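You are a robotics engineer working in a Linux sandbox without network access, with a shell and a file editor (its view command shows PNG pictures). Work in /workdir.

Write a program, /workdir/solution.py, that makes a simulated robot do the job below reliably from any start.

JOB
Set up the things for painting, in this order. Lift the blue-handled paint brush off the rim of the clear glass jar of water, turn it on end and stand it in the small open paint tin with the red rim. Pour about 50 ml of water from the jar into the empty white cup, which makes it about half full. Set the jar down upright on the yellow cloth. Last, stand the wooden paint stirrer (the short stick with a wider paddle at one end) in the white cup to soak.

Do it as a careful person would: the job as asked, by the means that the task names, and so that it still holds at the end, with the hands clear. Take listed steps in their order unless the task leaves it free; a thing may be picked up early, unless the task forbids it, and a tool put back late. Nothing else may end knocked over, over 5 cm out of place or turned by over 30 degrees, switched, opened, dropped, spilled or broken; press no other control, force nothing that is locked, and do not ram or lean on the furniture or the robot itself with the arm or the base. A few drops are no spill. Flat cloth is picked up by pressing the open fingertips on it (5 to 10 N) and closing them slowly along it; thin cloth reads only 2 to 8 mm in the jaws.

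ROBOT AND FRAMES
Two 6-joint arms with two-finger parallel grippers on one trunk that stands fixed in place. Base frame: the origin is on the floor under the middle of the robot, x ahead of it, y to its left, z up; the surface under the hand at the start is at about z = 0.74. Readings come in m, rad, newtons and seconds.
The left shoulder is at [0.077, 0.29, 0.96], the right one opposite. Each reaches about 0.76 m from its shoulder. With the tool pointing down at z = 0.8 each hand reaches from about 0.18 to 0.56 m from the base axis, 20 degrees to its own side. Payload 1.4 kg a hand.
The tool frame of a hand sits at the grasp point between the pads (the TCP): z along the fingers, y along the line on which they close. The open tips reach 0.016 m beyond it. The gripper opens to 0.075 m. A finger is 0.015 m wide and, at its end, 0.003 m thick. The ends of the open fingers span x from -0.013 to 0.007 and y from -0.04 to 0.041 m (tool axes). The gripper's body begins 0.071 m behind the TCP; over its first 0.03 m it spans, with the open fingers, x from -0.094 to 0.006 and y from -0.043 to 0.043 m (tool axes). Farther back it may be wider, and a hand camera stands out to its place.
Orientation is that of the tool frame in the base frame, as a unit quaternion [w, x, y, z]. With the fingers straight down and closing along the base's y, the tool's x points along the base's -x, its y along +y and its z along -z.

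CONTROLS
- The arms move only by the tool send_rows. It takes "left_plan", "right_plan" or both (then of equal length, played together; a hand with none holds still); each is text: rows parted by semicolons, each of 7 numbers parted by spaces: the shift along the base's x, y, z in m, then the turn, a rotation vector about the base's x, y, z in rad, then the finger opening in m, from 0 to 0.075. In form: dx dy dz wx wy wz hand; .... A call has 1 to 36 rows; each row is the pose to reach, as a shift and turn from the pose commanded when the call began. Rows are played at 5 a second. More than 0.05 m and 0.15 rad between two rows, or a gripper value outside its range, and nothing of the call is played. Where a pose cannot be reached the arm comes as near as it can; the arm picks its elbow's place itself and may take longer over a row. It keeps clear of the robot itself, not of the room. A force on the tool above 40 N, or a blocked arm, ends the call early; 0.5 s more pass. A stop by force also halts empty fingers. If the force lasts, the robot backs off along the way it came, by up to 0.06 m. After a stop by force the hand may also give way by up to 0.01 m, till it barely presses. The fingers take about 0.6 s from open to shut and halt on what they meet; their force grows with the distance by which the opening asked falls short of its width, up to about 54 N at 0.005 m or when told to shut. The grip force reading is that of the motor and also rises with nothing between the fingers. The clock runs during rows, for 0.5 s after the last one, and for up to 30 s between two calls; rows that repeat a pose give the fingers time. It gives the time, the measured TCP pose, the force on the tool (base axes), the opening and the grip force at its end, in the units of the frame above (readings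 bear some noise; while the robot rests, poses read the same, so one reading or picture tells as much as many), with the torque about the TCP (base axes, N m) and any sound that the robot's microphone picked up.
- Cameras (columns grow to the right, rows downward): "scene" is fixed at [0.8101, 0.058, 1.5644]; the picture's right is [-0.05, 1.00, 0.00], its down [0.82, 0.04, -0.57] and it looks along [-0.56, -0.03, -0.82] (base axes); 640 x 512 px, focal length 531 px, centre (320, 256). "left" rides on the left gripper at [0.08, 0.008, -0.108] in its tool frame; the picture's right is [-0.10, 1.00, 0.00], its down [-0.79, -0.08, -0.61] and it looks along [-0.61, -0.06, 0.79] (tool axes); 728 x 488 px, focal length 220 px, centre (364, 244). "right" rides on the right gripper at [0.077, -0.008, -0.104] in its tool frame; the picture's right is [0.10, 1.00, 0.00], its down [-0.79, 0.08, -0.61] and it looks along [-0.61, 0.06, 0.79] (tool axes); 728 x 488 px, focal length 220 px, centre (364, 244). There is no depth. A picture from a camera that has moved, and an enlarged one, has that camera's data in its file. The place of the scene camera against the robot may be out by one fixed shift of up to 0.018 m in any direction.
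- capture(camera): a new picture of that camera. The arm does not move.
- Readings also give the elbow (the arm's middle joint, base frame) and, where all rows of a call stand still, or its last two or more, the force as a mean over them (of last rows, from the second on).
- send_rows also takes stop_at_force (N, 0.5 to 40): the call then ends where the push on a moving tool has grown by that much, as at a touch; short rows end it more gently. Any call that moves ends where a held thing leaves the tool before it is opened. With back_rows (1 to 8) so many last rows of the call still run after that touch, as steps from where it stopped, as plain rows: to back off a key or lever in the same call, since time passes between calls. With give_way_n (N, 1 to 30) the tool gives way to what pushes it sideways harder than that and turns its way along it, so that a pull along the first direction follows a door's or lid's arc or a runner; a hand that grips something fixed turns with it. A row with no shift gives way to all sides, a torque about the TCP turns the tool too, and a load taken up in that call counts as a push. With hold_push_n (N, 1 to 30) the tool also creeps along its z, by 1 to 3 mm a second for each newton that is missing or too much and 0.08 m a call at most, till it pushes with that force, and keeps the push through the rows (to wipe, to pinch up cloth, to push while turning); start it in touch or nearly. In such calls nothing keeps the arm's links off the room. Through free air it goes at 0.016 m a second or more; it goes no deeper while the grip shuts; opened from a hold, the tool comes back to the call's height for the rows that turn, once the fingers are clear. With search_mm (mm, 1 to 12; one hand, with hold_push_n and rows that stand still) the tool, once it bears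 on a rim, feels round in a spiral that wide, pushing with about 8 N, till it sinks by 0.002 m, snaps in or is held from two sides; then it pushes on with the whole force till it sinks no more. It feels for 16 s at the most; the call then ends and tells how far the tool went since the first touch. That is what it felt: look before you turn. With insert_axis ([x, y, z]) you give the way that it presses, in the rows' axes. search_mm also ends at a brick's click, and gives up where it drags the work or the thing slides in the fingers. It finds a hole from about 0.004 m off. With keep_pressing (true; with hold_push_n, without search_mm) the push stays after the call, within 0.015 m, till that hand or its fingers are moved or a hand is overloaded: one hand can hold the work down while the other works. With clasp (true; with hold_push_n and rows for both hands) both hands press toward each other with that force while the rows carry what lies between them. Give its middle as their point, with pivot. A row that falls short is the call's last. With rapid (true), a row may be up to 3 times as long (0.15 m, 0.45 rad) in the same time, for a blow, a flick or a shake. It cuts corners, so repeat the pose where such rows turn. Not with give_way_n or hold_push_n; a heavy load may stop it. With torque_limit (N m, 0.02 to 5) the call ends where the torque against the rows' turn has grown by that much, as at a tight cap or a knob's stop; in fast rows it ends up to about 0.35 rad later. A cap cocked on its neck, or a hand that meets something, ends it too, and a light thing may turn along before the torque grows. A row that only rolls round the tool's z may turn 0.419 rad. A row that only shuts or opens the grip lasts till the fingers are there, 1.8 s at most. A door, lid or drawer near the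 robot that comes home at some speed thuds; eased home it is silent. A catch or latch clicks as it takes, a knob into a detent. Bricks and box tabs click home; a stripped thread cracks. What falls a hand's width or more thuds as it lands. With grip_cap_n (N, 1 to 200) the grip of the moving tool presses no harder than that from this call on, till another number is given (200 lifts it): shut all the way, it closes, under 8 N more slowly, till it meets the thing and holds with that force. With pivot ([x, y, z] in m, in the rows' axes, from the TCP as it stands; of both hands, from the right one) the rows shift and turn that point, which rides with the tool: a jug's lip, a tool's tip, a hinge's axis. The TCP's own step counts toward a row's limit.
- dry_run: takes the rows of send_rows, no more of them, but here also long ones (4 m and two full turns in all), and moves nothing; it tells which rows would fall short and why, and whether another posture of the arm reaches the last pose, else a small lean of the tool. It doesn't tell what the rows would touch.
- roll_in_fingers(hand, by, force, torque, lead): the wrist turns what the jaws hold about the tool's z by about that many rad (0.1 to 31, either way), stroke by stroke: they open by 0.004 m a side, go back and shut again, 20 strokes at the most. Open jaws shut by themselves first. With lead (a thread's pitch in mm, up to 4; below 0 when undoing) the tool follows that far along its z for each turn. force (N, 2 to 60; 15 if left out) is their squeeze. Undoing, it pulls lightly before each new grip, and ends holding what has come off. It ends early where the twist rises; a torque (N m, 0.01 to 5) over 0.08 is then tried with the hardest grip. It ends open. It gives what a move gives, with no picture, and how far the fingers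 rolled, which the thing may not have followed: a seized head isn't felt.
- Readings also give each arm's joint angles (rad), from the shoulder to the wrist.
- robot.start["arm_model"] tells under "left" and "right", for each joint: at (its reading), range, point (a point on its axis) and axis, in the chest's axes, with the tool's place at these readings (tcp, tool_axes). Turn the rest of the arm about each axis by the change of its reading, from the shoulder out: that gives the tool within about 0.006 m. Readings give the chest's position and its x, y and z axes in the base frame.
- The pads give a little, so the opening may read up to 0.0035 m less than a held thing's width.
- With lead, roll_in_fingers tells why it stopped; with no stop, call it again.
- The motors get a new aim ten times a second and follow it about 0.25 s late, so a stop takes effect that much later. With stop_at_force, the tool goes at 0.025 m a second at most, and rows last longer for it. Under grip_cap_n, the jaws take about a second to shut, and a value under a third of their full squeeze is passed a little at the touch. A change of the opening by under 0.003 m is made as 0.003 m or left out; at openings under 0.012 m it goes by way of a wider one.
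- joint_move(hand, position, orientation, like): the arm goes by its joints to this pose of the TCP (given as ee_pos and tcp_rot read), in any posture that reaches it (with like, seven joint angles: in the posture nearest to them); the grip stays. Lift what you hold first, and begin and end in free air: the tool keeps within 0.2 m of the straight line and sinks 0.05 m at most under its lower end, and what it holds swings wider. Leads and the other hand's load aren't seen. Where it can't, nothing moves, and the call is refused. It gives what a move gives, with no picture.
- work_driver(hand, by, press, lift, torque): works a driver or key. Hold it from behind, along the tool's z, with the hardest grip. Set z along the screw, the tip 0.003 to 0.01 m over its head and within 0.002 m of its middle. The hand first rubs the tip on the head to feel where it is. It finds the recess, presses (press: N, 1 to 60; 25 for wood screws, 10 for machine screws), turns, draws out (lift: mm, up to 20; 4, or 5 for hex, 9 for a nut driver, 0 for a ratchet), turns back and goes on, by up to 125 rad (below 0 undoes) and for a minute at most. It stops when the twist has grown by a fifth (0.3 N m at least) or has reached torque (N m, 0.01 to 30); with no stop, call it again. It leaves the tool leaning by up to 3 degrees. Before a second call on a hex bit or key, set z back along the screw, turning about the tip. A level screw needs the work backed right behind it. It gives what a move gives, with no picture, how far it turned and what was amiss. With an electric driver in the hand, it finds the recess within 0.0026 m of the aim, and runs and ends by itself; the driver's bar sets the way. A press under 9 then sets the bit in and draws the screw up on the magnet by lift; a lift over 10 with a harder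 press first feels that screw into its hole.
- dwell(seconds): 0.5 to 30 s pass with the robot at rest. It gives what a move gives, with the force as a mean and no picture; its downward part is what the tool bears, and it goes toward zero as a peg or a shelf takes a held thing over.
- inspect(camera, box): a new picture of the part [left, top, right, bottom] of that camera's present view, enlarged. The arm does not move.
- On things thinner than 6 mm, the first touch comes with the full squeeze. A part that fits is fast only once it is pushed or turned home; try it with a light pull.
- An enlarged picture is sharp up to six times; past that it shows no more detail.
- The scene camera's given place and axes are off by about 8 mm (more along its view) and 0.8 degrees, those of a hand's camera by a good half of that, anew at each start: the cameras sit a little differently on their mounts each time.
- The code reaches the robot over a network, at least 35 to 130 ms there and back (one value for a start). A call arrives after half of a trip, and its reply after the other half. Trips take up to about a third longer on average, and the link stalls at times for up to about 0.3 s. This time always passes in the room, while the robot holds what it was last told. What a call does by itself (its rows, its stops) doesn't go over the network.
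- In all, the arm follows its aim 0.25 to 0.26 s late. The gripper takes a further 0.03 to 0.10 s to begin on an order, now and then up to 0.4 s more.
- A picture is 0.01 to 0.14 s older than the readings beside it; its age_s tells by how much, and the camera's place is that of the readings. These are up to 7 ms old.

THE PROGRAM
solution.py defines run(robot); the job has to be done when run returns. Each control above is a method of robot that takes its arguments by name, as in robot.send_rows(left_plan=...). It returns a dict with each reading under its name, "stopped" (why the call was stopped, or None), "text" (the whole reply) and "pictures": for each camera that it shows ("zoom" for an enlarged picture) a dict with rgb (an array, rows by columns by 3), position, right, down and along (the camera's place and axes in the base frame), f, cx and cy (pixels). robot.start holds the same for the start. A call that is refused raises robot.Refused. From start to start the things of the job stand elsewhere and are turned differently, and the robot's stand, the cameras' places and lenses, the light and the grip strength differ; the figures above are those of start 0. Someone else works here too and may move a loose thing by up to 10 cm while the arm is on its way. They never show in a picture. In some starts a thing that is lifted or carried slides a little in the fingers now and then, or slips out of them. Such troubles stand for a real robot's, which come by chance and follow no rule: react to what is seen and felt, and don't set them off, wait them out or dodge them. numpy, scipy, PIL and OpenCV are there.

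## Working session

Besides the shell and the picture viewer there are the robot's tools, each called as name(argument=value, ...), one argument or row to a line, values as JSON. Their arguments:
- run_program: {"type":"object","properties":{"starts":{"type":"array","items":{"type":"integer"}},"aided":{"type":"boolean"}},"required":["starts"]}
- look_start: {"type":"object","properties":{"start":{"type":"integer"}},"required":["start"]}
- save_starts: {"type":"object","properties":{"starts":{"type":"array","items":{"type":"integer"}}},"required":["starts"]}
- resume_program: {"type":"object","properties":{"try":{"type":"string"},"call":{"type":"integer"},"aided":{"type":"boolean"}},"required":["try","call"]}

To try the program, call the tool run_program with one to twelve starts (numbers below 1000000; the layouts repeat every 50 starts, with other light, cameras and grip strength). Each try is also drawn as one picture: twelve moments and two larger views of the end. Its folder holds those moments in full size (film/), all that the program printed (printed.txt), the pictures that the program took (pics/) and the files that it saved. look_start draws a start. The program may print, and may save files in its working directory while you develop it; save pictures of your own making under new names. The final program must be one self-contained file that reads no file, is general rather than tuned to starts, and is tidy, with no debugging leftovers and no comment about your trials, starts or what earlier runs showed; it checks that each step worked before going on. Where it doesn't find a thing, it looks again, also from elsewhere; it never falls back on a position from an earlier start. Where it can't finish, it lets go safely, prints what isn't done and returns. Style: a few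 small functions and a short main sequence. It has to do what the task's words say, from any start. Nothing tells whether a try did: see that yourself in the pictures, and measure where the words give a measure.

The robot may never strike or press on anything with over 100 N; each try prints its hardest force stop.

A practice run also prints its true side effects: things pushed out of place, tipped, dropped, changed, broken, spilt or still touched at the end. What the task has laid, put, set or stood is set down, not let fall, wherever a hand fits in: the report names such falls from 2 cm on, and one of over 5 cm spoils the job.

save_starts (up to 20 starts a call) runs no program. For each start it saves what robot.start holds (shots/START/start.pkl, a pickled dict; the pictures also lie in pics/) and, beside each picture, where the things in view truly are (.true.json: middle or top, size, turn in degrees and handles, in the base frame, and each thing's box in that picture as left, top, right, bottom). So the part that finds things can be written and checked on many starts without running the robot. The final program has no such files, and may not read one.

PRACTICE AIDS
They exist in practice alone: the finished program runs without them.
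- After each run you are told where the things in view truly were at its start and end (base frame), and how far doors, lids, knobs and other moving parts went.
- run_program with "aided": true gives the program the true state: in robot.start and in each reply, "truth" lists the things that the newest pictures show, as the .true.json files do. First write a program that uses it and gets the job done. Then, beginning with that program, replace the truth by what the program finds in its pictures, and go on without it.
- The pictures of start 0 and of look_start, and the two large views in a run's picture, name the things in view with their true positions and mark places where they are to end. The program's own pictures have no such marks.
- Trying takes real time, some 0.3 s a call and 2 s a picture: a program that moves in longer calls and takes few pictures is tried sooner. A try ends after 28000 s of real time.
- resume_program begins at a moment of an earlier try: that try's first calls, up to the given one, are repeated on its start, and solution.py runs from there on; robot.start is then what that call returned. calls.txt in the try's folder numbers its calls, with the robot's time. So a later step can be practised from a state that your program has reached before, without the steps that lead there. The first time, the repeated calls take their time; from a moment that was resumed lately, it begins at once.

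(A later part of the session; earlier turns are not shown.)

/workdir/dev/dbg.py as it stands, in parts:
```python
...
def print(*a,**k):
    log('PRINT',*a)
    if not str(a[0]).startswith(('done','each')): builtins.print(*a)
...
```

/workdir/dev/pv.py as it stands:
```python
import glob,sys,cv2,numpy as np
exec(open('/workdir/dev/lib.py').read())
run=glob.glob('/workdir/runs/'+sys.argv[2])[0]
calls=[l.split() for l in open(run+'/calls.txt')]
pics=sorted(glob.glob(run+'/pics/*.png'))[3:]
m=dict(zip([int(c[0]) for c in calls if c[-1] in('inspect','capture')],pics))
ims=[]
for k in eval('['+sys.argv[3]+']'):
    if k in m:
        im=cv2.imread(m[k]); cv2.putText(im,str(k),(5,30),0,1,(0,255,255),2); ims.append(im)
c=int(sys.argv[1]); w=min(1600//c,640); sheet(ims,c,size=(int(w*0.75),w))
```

View /workdir/runs/070_start334/film.png

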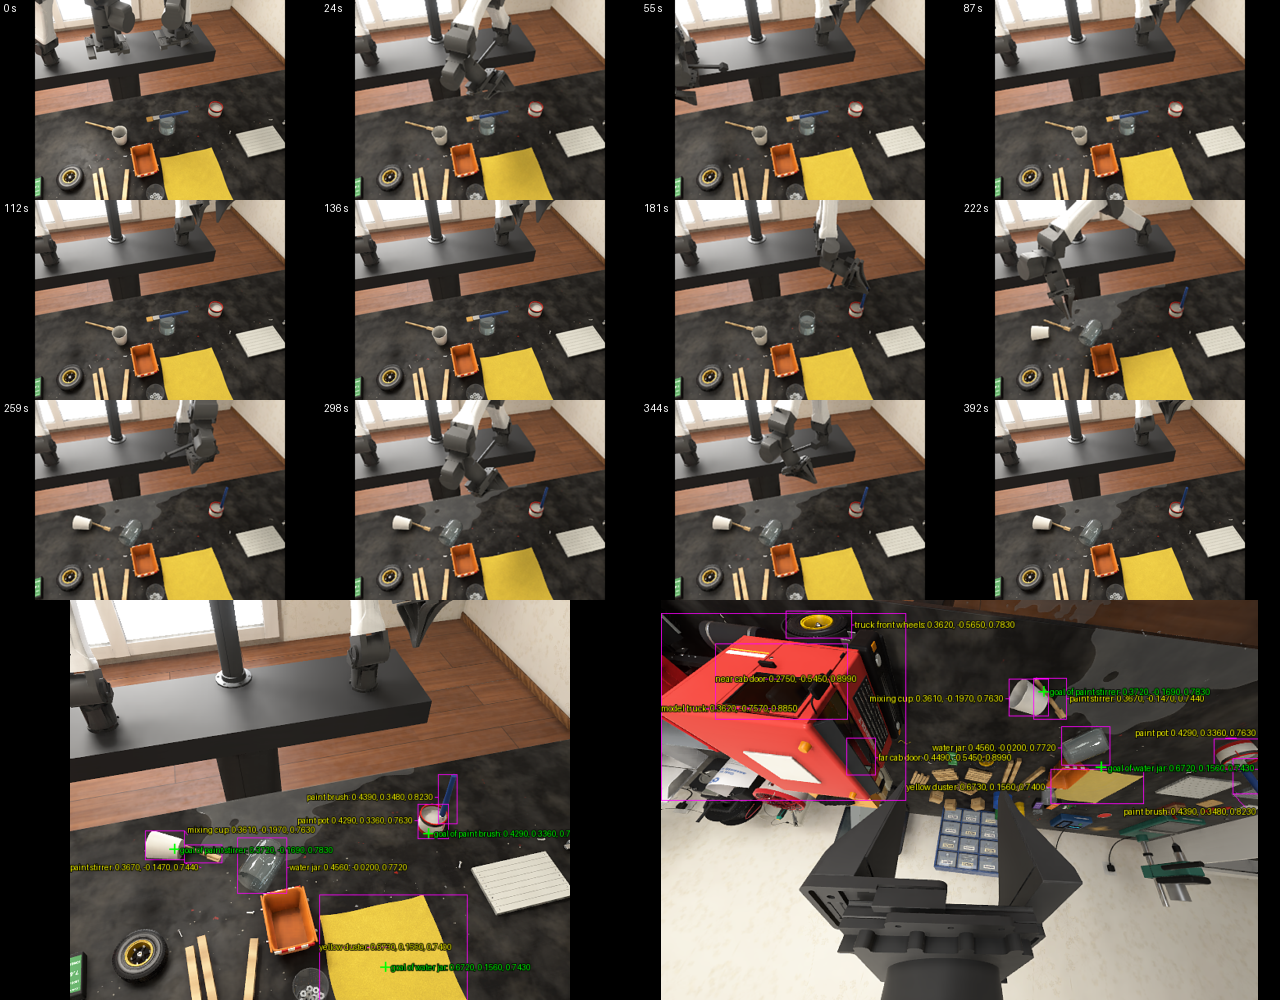

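```bash
cd /workdir/dev; sed -n '150,235p' ../runs/070_start334/calls.txt | awk '{printf "%s:%s%s ", $1, substr($4,1,2), ($4=="inspect"?"":"@"$2)}'
```

```text
150:in 151:in 152:in 153:in 154:in 155:in 156:in 157:in 158:in 159:in 160:in 161:in 162:in 163:in 164:ca@194.9 165:ca@195.0 166:ca@195.1 167:se@201.5 168:in 169:in 170:in 171:se@205.0 172:se@206.0 173:se@206.9 174:in 175:in 176:in 177:se@210.7 178:se@211.7 179:se@212.7 180:se@214.5 181:se@216.3 182:in 183:in 184:se@222.4 185:in 186:in 187:in 188:in 189:in 190:in 191:in 192:in 193:in 194:in 195:in 196:in 197:in 198:in 199:in 200:in 201:in 202:ca@227.9 203:ca@228.0 204:ca@228.1 205:in 206:in 207:in 208:in 209:in 210:in 211:in 212:in 213:in 214:in 215:in 216:se@239.7 217:in 218:in 219:in 220:in 221:in 222:in 223:in 224:in 225:in 226:in 227:in 228:in 229:in 230:in 231:in 232:in 233:in 234:in 235:ca@246.2 
```

```bash
cd /workdir/dev; python3 pv.py 4 070_start334 '174,175,176,182,183,185,186'; cp m0.png m1.png; python3 pv.py 4 068_start221 '153,157,158,159,162,163,164,170'; python3 -c "
import cv2,numpy as np
cv2.imwrite('m0.png',np.vstack([cv2.imread('m1.png'),cv2.imread('m0.png')]))"; grep -c . ../runs/070_start334/printed.txt; ls ../runs/070_start334/ ../runs/070_start334/film | head -30
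```

```text
6
../runs/070_start334/:
calls.txt
film
film.png
pics
printed.txt
solution.py

../runs/070_start334/film:
00_0s.png
01_24s.png
02_55s.png
03_87s.png
04_112s.png
05_136s.png
06_181s.png
07_222s.png
08_259s.png
09_298s.png
10_344s.png
11_392s.png
```

View /workdir/dev/m0.png

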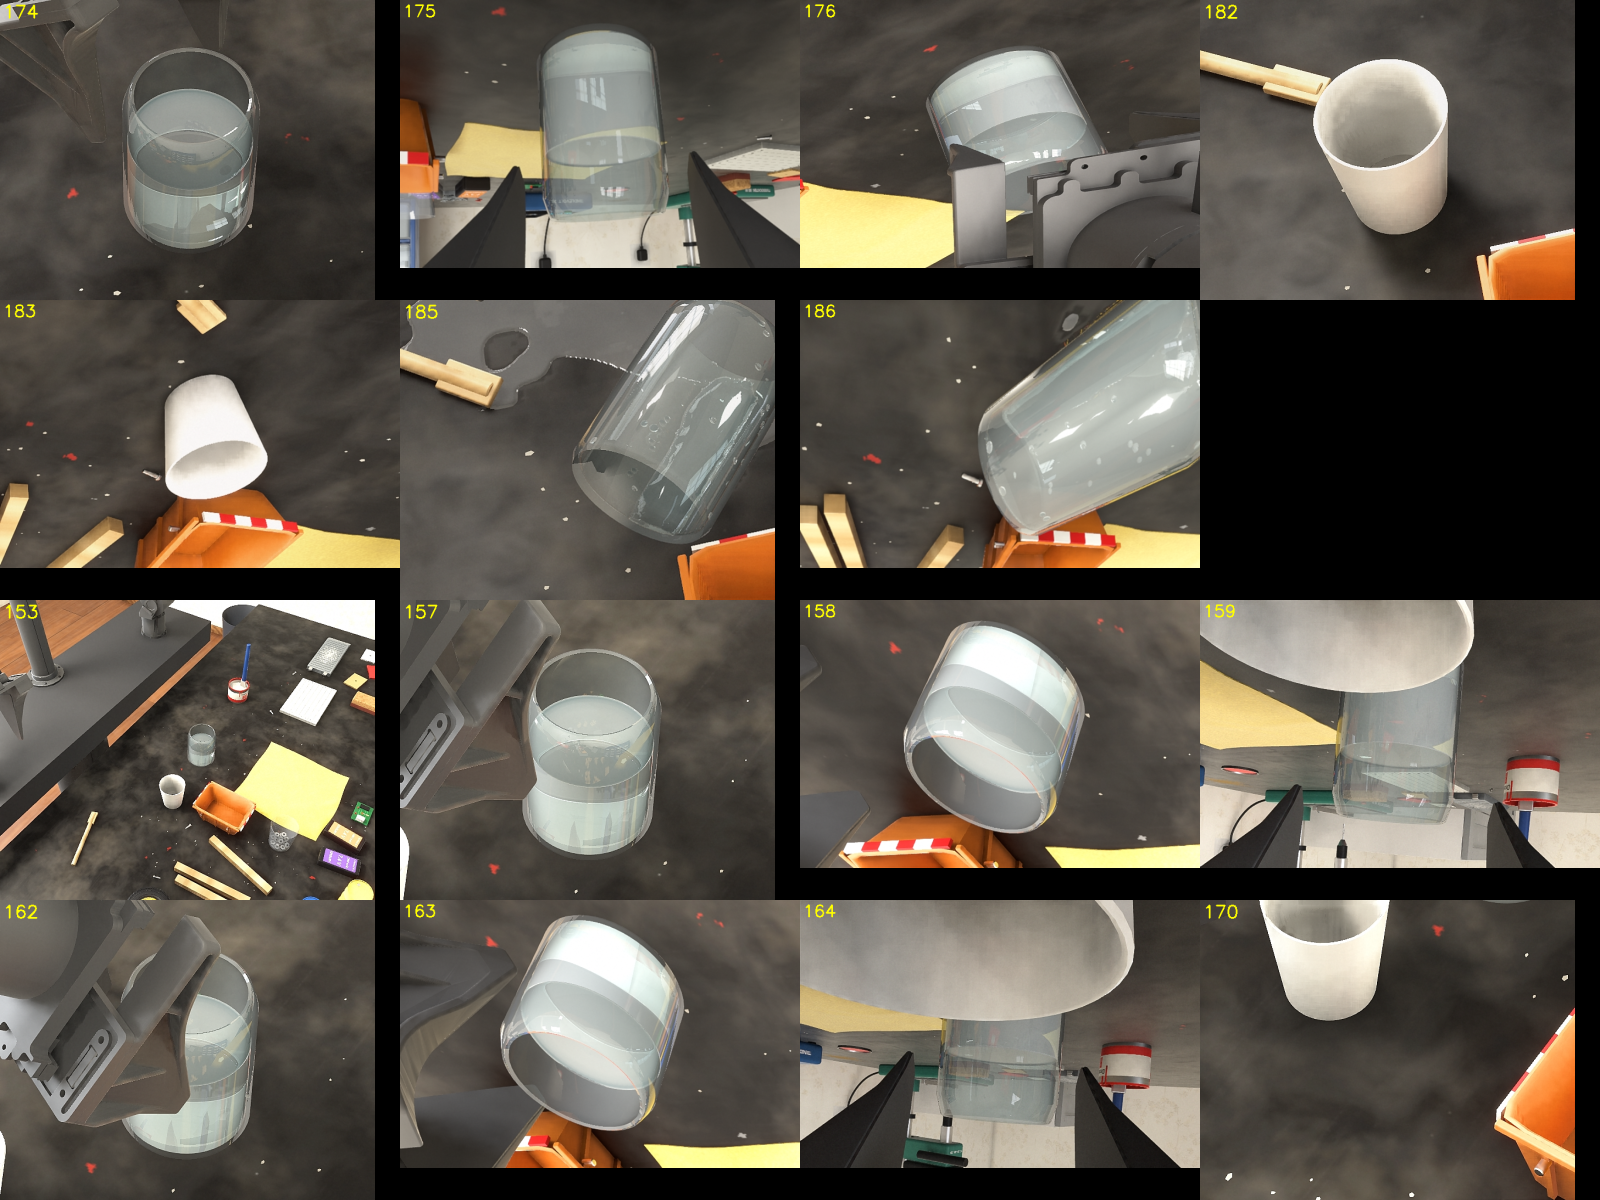

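```bash
cd /workdir; cat > solution.py <<'E'
import cv2
def run(robot):
    print(robot.start['text'][:900])
    for k in range(2):
        for cam in ('left','scene'):
            r=robot.capture(camera=cam); cv2.imwrite(f'd{k}_{cam}.png',r['pictures'][cam]['rgb'][:,:,::-1])
        r=robot.dwell(seconds=4); print(r['clock'],r['left_width'],r['left_grasp_force'],r['left_wrist_force'])
E
```

```text
(no output)
```

resume_program(
  try="070_start334",
  call=181,
)

```text
start 334: the program ran to its end; ended at 226 s after 6 calls; force stops 0; side effects: water jar is still touched; picture: runs/071_start334/film.png
truly, at the start (base frame, m): paint brush middle [0.456, 0.121, 0.83], turned -90.0 degrees; paint pot middle [0.425, 0.334, 0.763], turned 155.0 degrees; water jar middle [0.455, 0.12, 0.782], turned -90.0 degrees; mixing cup middle [0.462, -0.061, 0.77], turned 103.0 degrees; yellow duster middle [0.673, 0.156, 0.74], its own corners [[0.573, 0.26, 0.741], [0.567, 0.062, 0.741], [0.766, 0.056, 0.742], [0.772, 0.253, 0.741]], 100% lying open; paint stirrer middle [0.373, -0.138, 0.744], turned 59.0 degrees; model skip middle [0.58, 0.005, 0.763], turned 0.0 degrees; spare wheel middle [0.57, -0.245, 0.751], turned -90.0 degrees
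truly, at the end (base frame, m): paint brush middle [0.439, 0.348, 0.823], turned -123.0 degrees; paint pot middle [0.429, 0.336, 0.763], turned 157.0 degrees; water jar middle [0.447, 0.122, 0.811], turned -91.0 degrees; mixing cup middle [0.462, -0.061, 0.77], turned 103.0 degrees; yellow duster middle [0.673, 0.156, 0.74], its own corners [[0.573, 0.26, 0.741], [0.567, 0.062, 0.741], [0.766, 0.056, 0.742], [0.772, 0.253, 0.741]], 100% lying open; paint stirrer middle [0.373, -0.138, 0.744], turned 59.0 degrees; model skip middle [0.58, 0.005, 0.763], turned 0.0 degrees; stray screw middle [0.532, -0.057, 0.742], turned -106.0 degrees; near cab door middle [0.275, -0.545, 0.899], turned to 0.0 degrees (shut 0.0, open 80.0); cup of nuts middle [0.705, 0.015, 0.77], turned -90.0 degrees; model timber middle [0.66, -0.075, 0.747], turned -104.0 degrees; model timber middle [0.635, -0.138, 0.747], turned -85.0 degrees; far cab door middle [0.449, -0.545, 0.899], turned to 0.0 degrees (shut 0.0, open 80.0); model timber middle [0.65, -0.16, 0.747], turned -86.0 degrees; spare floor panel middle [0.595, 0.45, 0.744], turned -90.0 degrees; orange battery middle [0.81, 0.09, 0.75], turned -96.0 degrees
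truly, parts that move: truck front wheels turns from 0 (shut) to 360 (open) degrees: -0 at the start, -0 to -0 on the way, -0 at the end; near cab door turns from 0 (shut) to 80 (open) degrees: 0 at the start, 0 to 0 on the way, 0 at the end; far cab door turns from 0 (shut) to 80 (open) degrees: 0 at the start, 0 to 0 on the way, 0 at the end
clock: 216.3
left_ee_pos: [0.4454, 0.1201, 0.8147]
left_tcp_rot: [0.346, -0.226, 0.905, 0.101]
left_wrist_force: [-0.6, -0.3, -5.2]
left_torque: [-0.02, -0.06, 0.04]
left_width: 0.0635
left_grasp_force: 37.2
left_joint angles: [0.609, 0.548, 0.0, 1.894, 0.335, 2.229, 0.974]
left_elbow: [0.189, 0.21, 1.185]
right_ee_pos: [0.2534, -0.3191, 1.0729]
right_tcp_rot: [0.243, 0.051, 0.969, -0.011]
right_wrist_force: [0.0, 0.2, 0.0]
right_torque: [0.02, -0.03, 0.04]
right_width: 0.075
right_grasp_force: 0.0
right_joint angles: [-0.101, -0.496, 0.0, 1.84, 1.306, 1.569, 0.005]
right_elbow: [-0.0448, -0.2889, 1.1921]
left joints allow a turn about the tool's z of: [3.142, -1.047]
chest position: [-0.0, -0.0, 0.9601]
chest axes: [[1.0, 0.0, 0.0], [0.0, 1.0, 0.0], [0.0, 0.0, 1.0]]
221.1 0.0635 36.4 [-0.4, -0.6, -4.8]
225.9 0.0635 37.0 [-1.0, -0.2, -5.3]
```

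```bash
cd /workdir; cp dev/final_v3.py solution.py; ls -d runs/07*; ls runs/071*
```

```text
runs/070_start303
runs/070_start308
runs/070_start312
runs/070_start316
runs/070_start321
runs/070_start325
runs/070_start329
runs/070_start334
runs/070_start337
runs/070_start345
runs/071_start334
calls.txt
d0_left.png
d0_scene.png
d1_left.png
d1_scene.png
film
film.png
pics
printed.txt
solution.py
```

```bash
cd /workdir/dev; python3 - <<'E'
import cv2,glob,numpy as np
d='/workdir/runs/071_start334/'
ims=[cv2.resize(cv2.imread(d+n)[60:400,150:600],(600,453)) for n in ('d0_left.png','d1_left.png')]
cv2.imwrite('m0.png',np.hstack(ims))
E
md5sum ../solution.py; grep -h "holding jar\|grip #" ../runs/06[5-9]*/log.txt | grep -B1 "holding jar" | grep grip | awk '{print $4}' | tr '\n' ' '; echo; for r in ../runs/06[5-9]*/log.txt; do grep -A8 "holding jar" $r | grep -m1 "fit jar" ; done | cut -c1-110 | head; grep -il "jar has slipped\|jar does not sit" ../runs/*/printed.txt
```

```text
e401144e1dfe5f65a5e7d2360d15f5c6  ../solution.py
w63.8 w62.4 w62.4 w63.6 w63.7 w63.5 w62.9 w63.6 w62.7 w62.5 w62.9 w63.6 w62.9 w62.3 w62.3 w63.2 w62.9 w63.2 w63.5 w63.6 w63.2 w63.6 w63.0 w62.3 w62.9 w63.6 
220 fit jar v138 0.65/2.3 (s63/8 l82/7 r64/8) d [-0.1 -1.5 0.3] 0 tilt 1 err [-6.1 -6. -1.4] 1 0.836
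214 fit jar v137 0.71/1.6 (s73/5 l49/3 r72/8) d [-1.2 -0.3 3.6] 0 tilt 1 err [-4.5 4. 0.3] 1 0.828
228 fit jar v140 0.65/1.6 (s65/3 l64/7 r73/5) d [-3.1 -0.4 0.7] 0 tilt 0 err [14.8 1.5 2.1] 1 0.83
268 fit jar v215 0.75/1.4 (s0/0 l87/6 r73/8) d [-0.9 -1.3 2. ] 0 tilt 1 err [1. -3.6 0.4] 1 0.834
238 fit jar v136 0.71/1.8 (s81/6 l62/4 r65/8) d [-0.4 -1.5 1.5] 0 tilt 1 err [-1.7 -1.3 0.3] 1 0.836
236 fit jar v126 0.72/1.7 (s82/5 l74/3 r66/8) d [1. -0.8 2.4] 0 tilt 0 err [2.3 -1.5 0.7] 1 0.833
222 fit jar v138 0.68/1.6 (s68/3 l64/8 r87/6) d [-0.8 0.9 2. ] 0 tilt 1 err [7.4 -1.5 -0.6] 0 0.828
217 fit jar v129 0.67/2.2 (s64/5 l64/8 r82/9) d [-0.7 -0.5 1.2] 0 tilt 1 err [-7.6 1. -0.1] 1 0.832
243 fit jar v136 0.64/1.9 (s65/5 l60/8 r88/6) d [0. 0.3 1.4] 0 tilt 0 err [8.4 -1.3 -2.2] 1 0.838
238 fit jar v136 0.65/1.9 (s60/8 l47/3 r72/8) d [0.1 0.6 2.5] 0 tilt 1 err [-4.5 5.5 1.5] 1 0.827
../runs/026_start60/printed.txt
../runs/038_start110/printed.txt
../runs/040_start102/printed.txt
../runs/041_start107/printed.txt
../runs/060_start134/printed.txt
../runs/068_start248/printed.txt
../runs/070_start334/printed.txt
```

View /workdir/dev/m0.png

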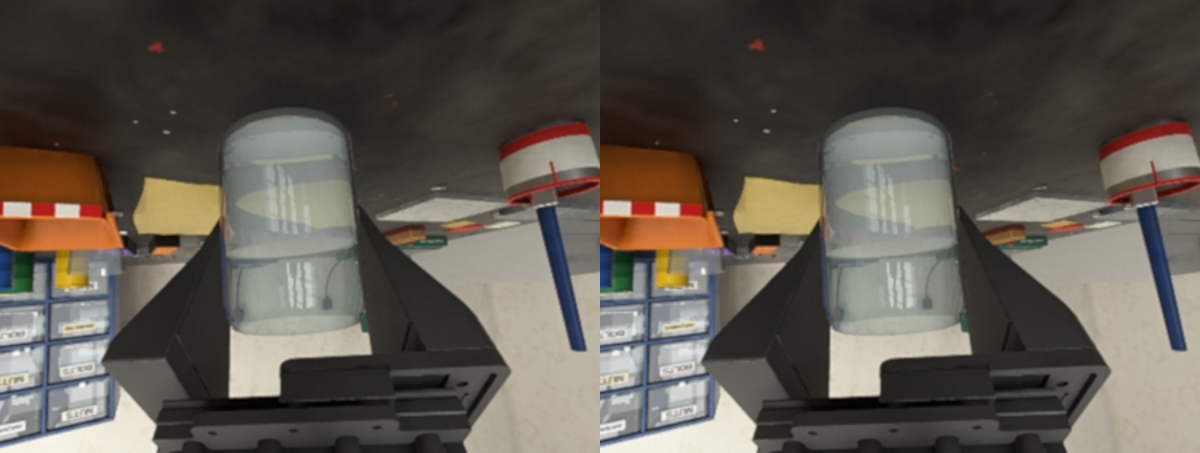

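```bash
cd /workdir/dev; python3 - <<'E'
import cv2,glob,numpy as np
ims=[]
for s in (303,308,312,316,321,325,329,337,345):
    im=cv2.imread(sorted(glob.glob(f'/workdir/runs/070_start{s}/film/*.png'))[-1]); im=cv2.resize(im,(520,416),interpolation=cv2.INTER_AREA); cv2.putText(im,str(s),(5,30),0,1,(0,255,255),2); ims.append(im)
cv2.imwrite('m1.png',np.vstack([np.hstack(ims[i:i+3]) for i in (0,3,6)]))
ims=[]
for s in (303,308,312,316,321,325,329,337,345):
    run=f'/workdir/runs/070_start{s}'; calls=[l.split() for l in open(run+'/calls.txt')]; pics=sorted(glob.glob(run+'/pics/*.png'))[3:]
    import json
    # the last enlarged scene picture that is centred on the cup
    cand=[p for p in pics[-8:] if cv2.imread(p).shape[1]/cv2.imread(p).shape[0]<1.3]
    im=cv2.resize(cv2.imread(cand[-2]),(400,320),interpolation=cv2.INTER_AREA); cv2.putText(im,str(s),(5,30),0,1,(0,255,255),2); ims.append(im)
ims.append(ims[0]*0)
cv2.imwrite('m0.png',np.vstack([np.hstack(ims[i:i+5]) for i in (0,5)]))
E
```

```text
(no output)
```

View /workdir/dev/m1.png

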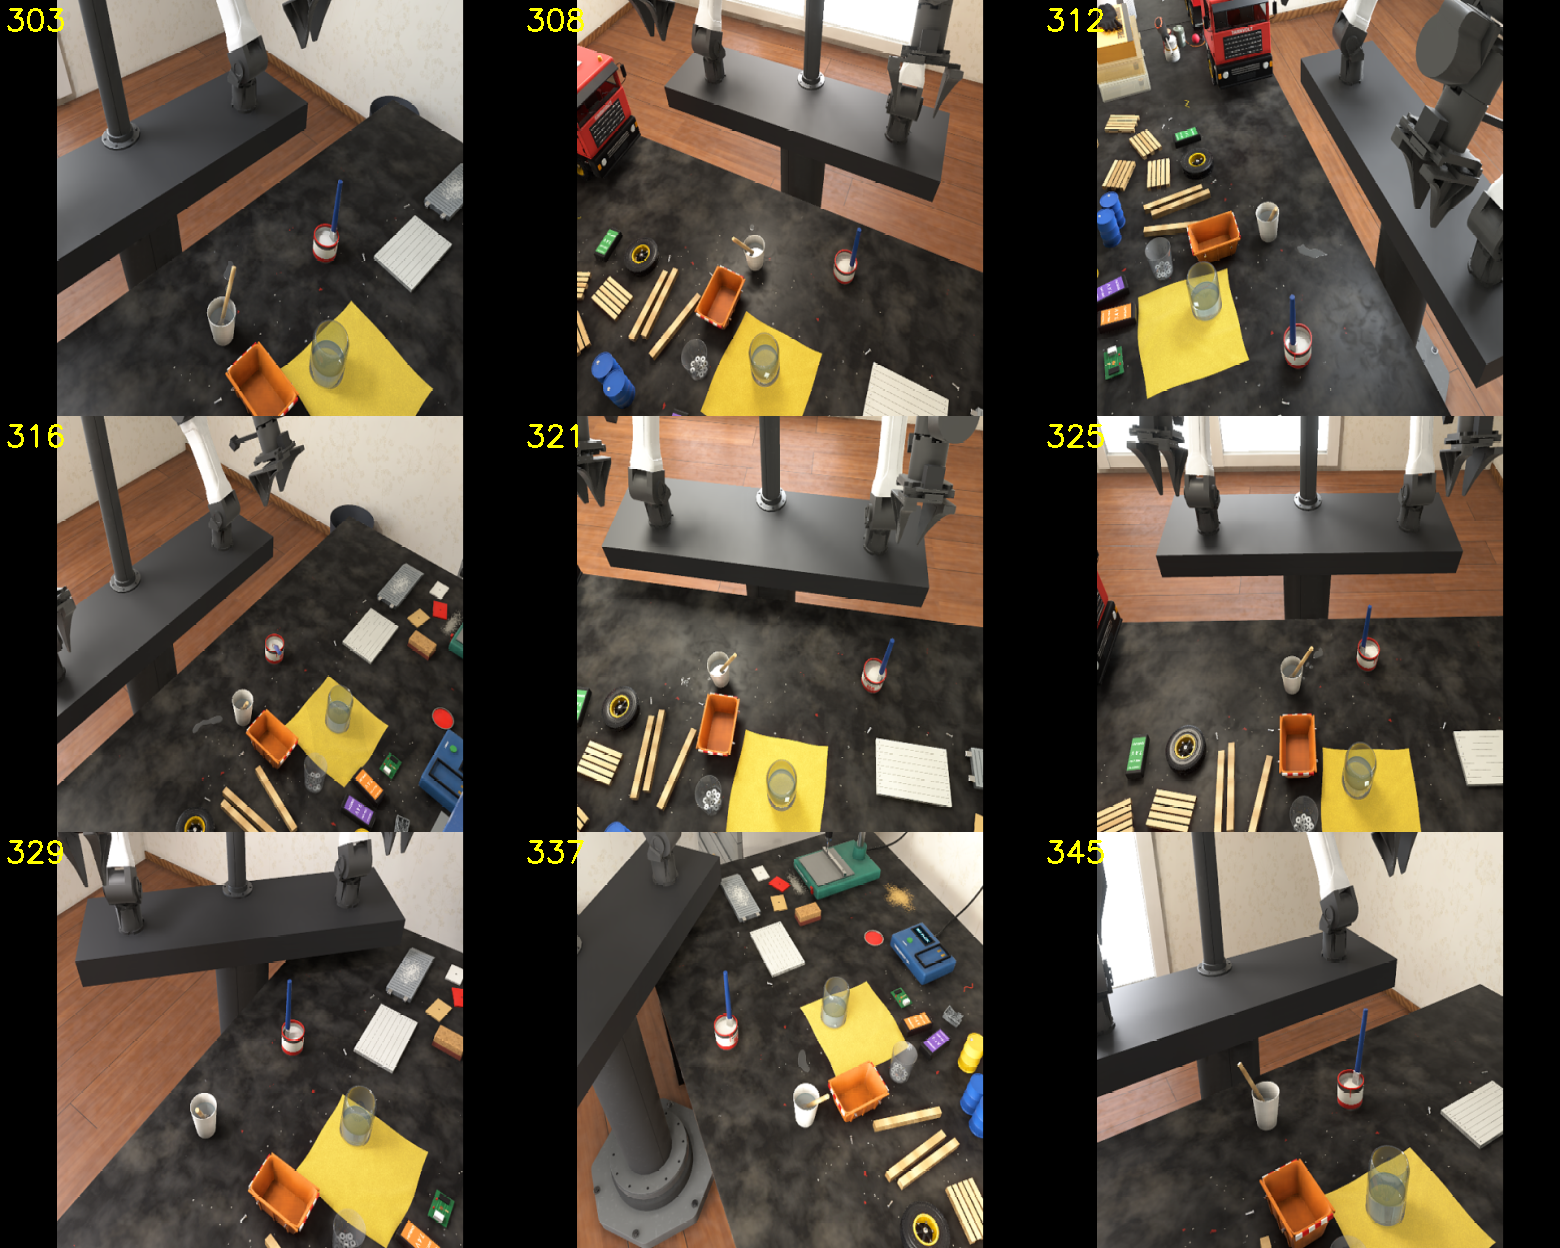

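View /workdir/dev/m0.png

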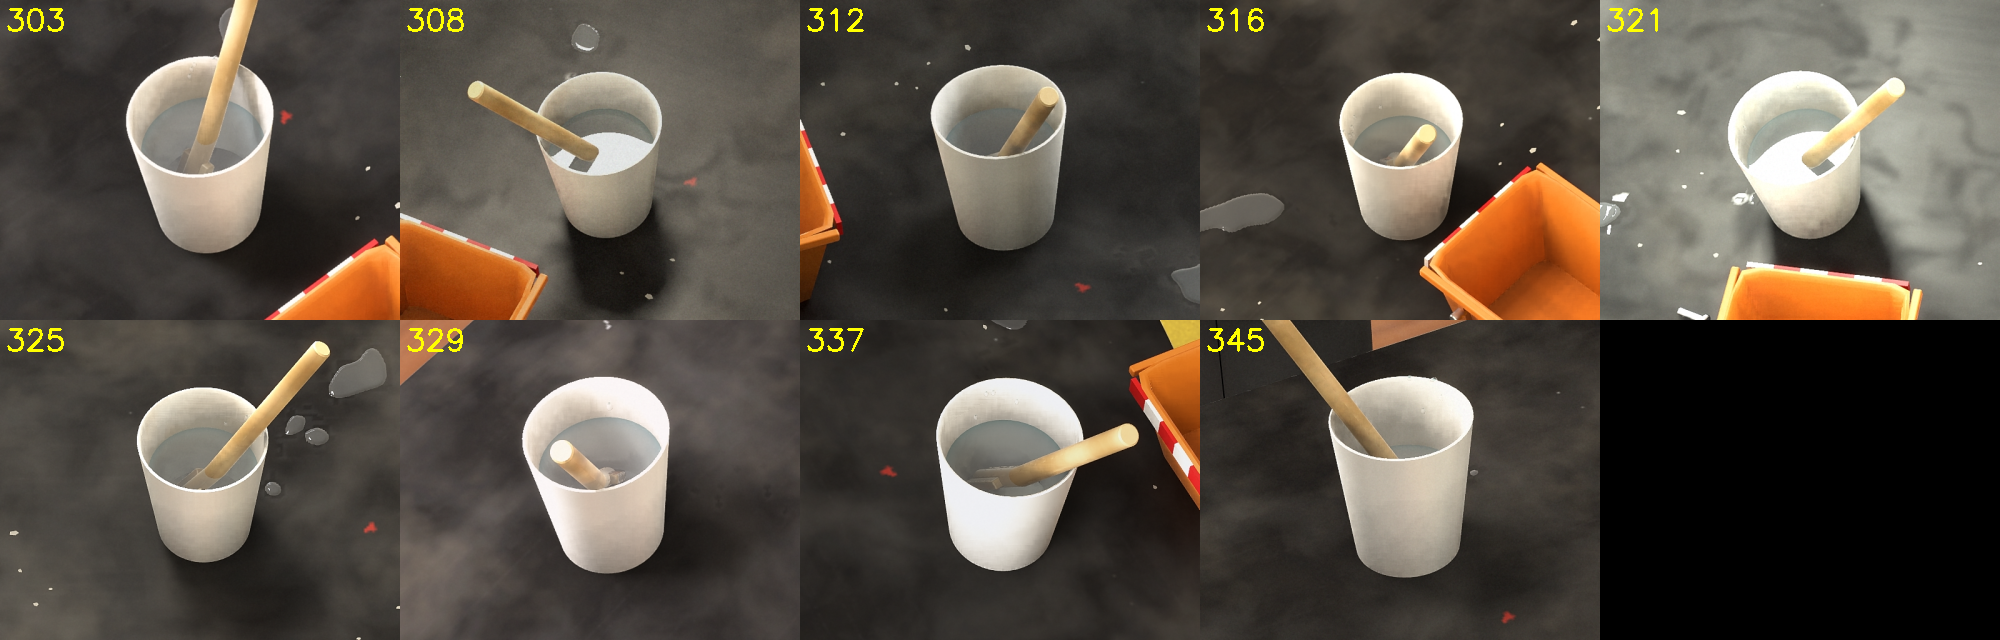

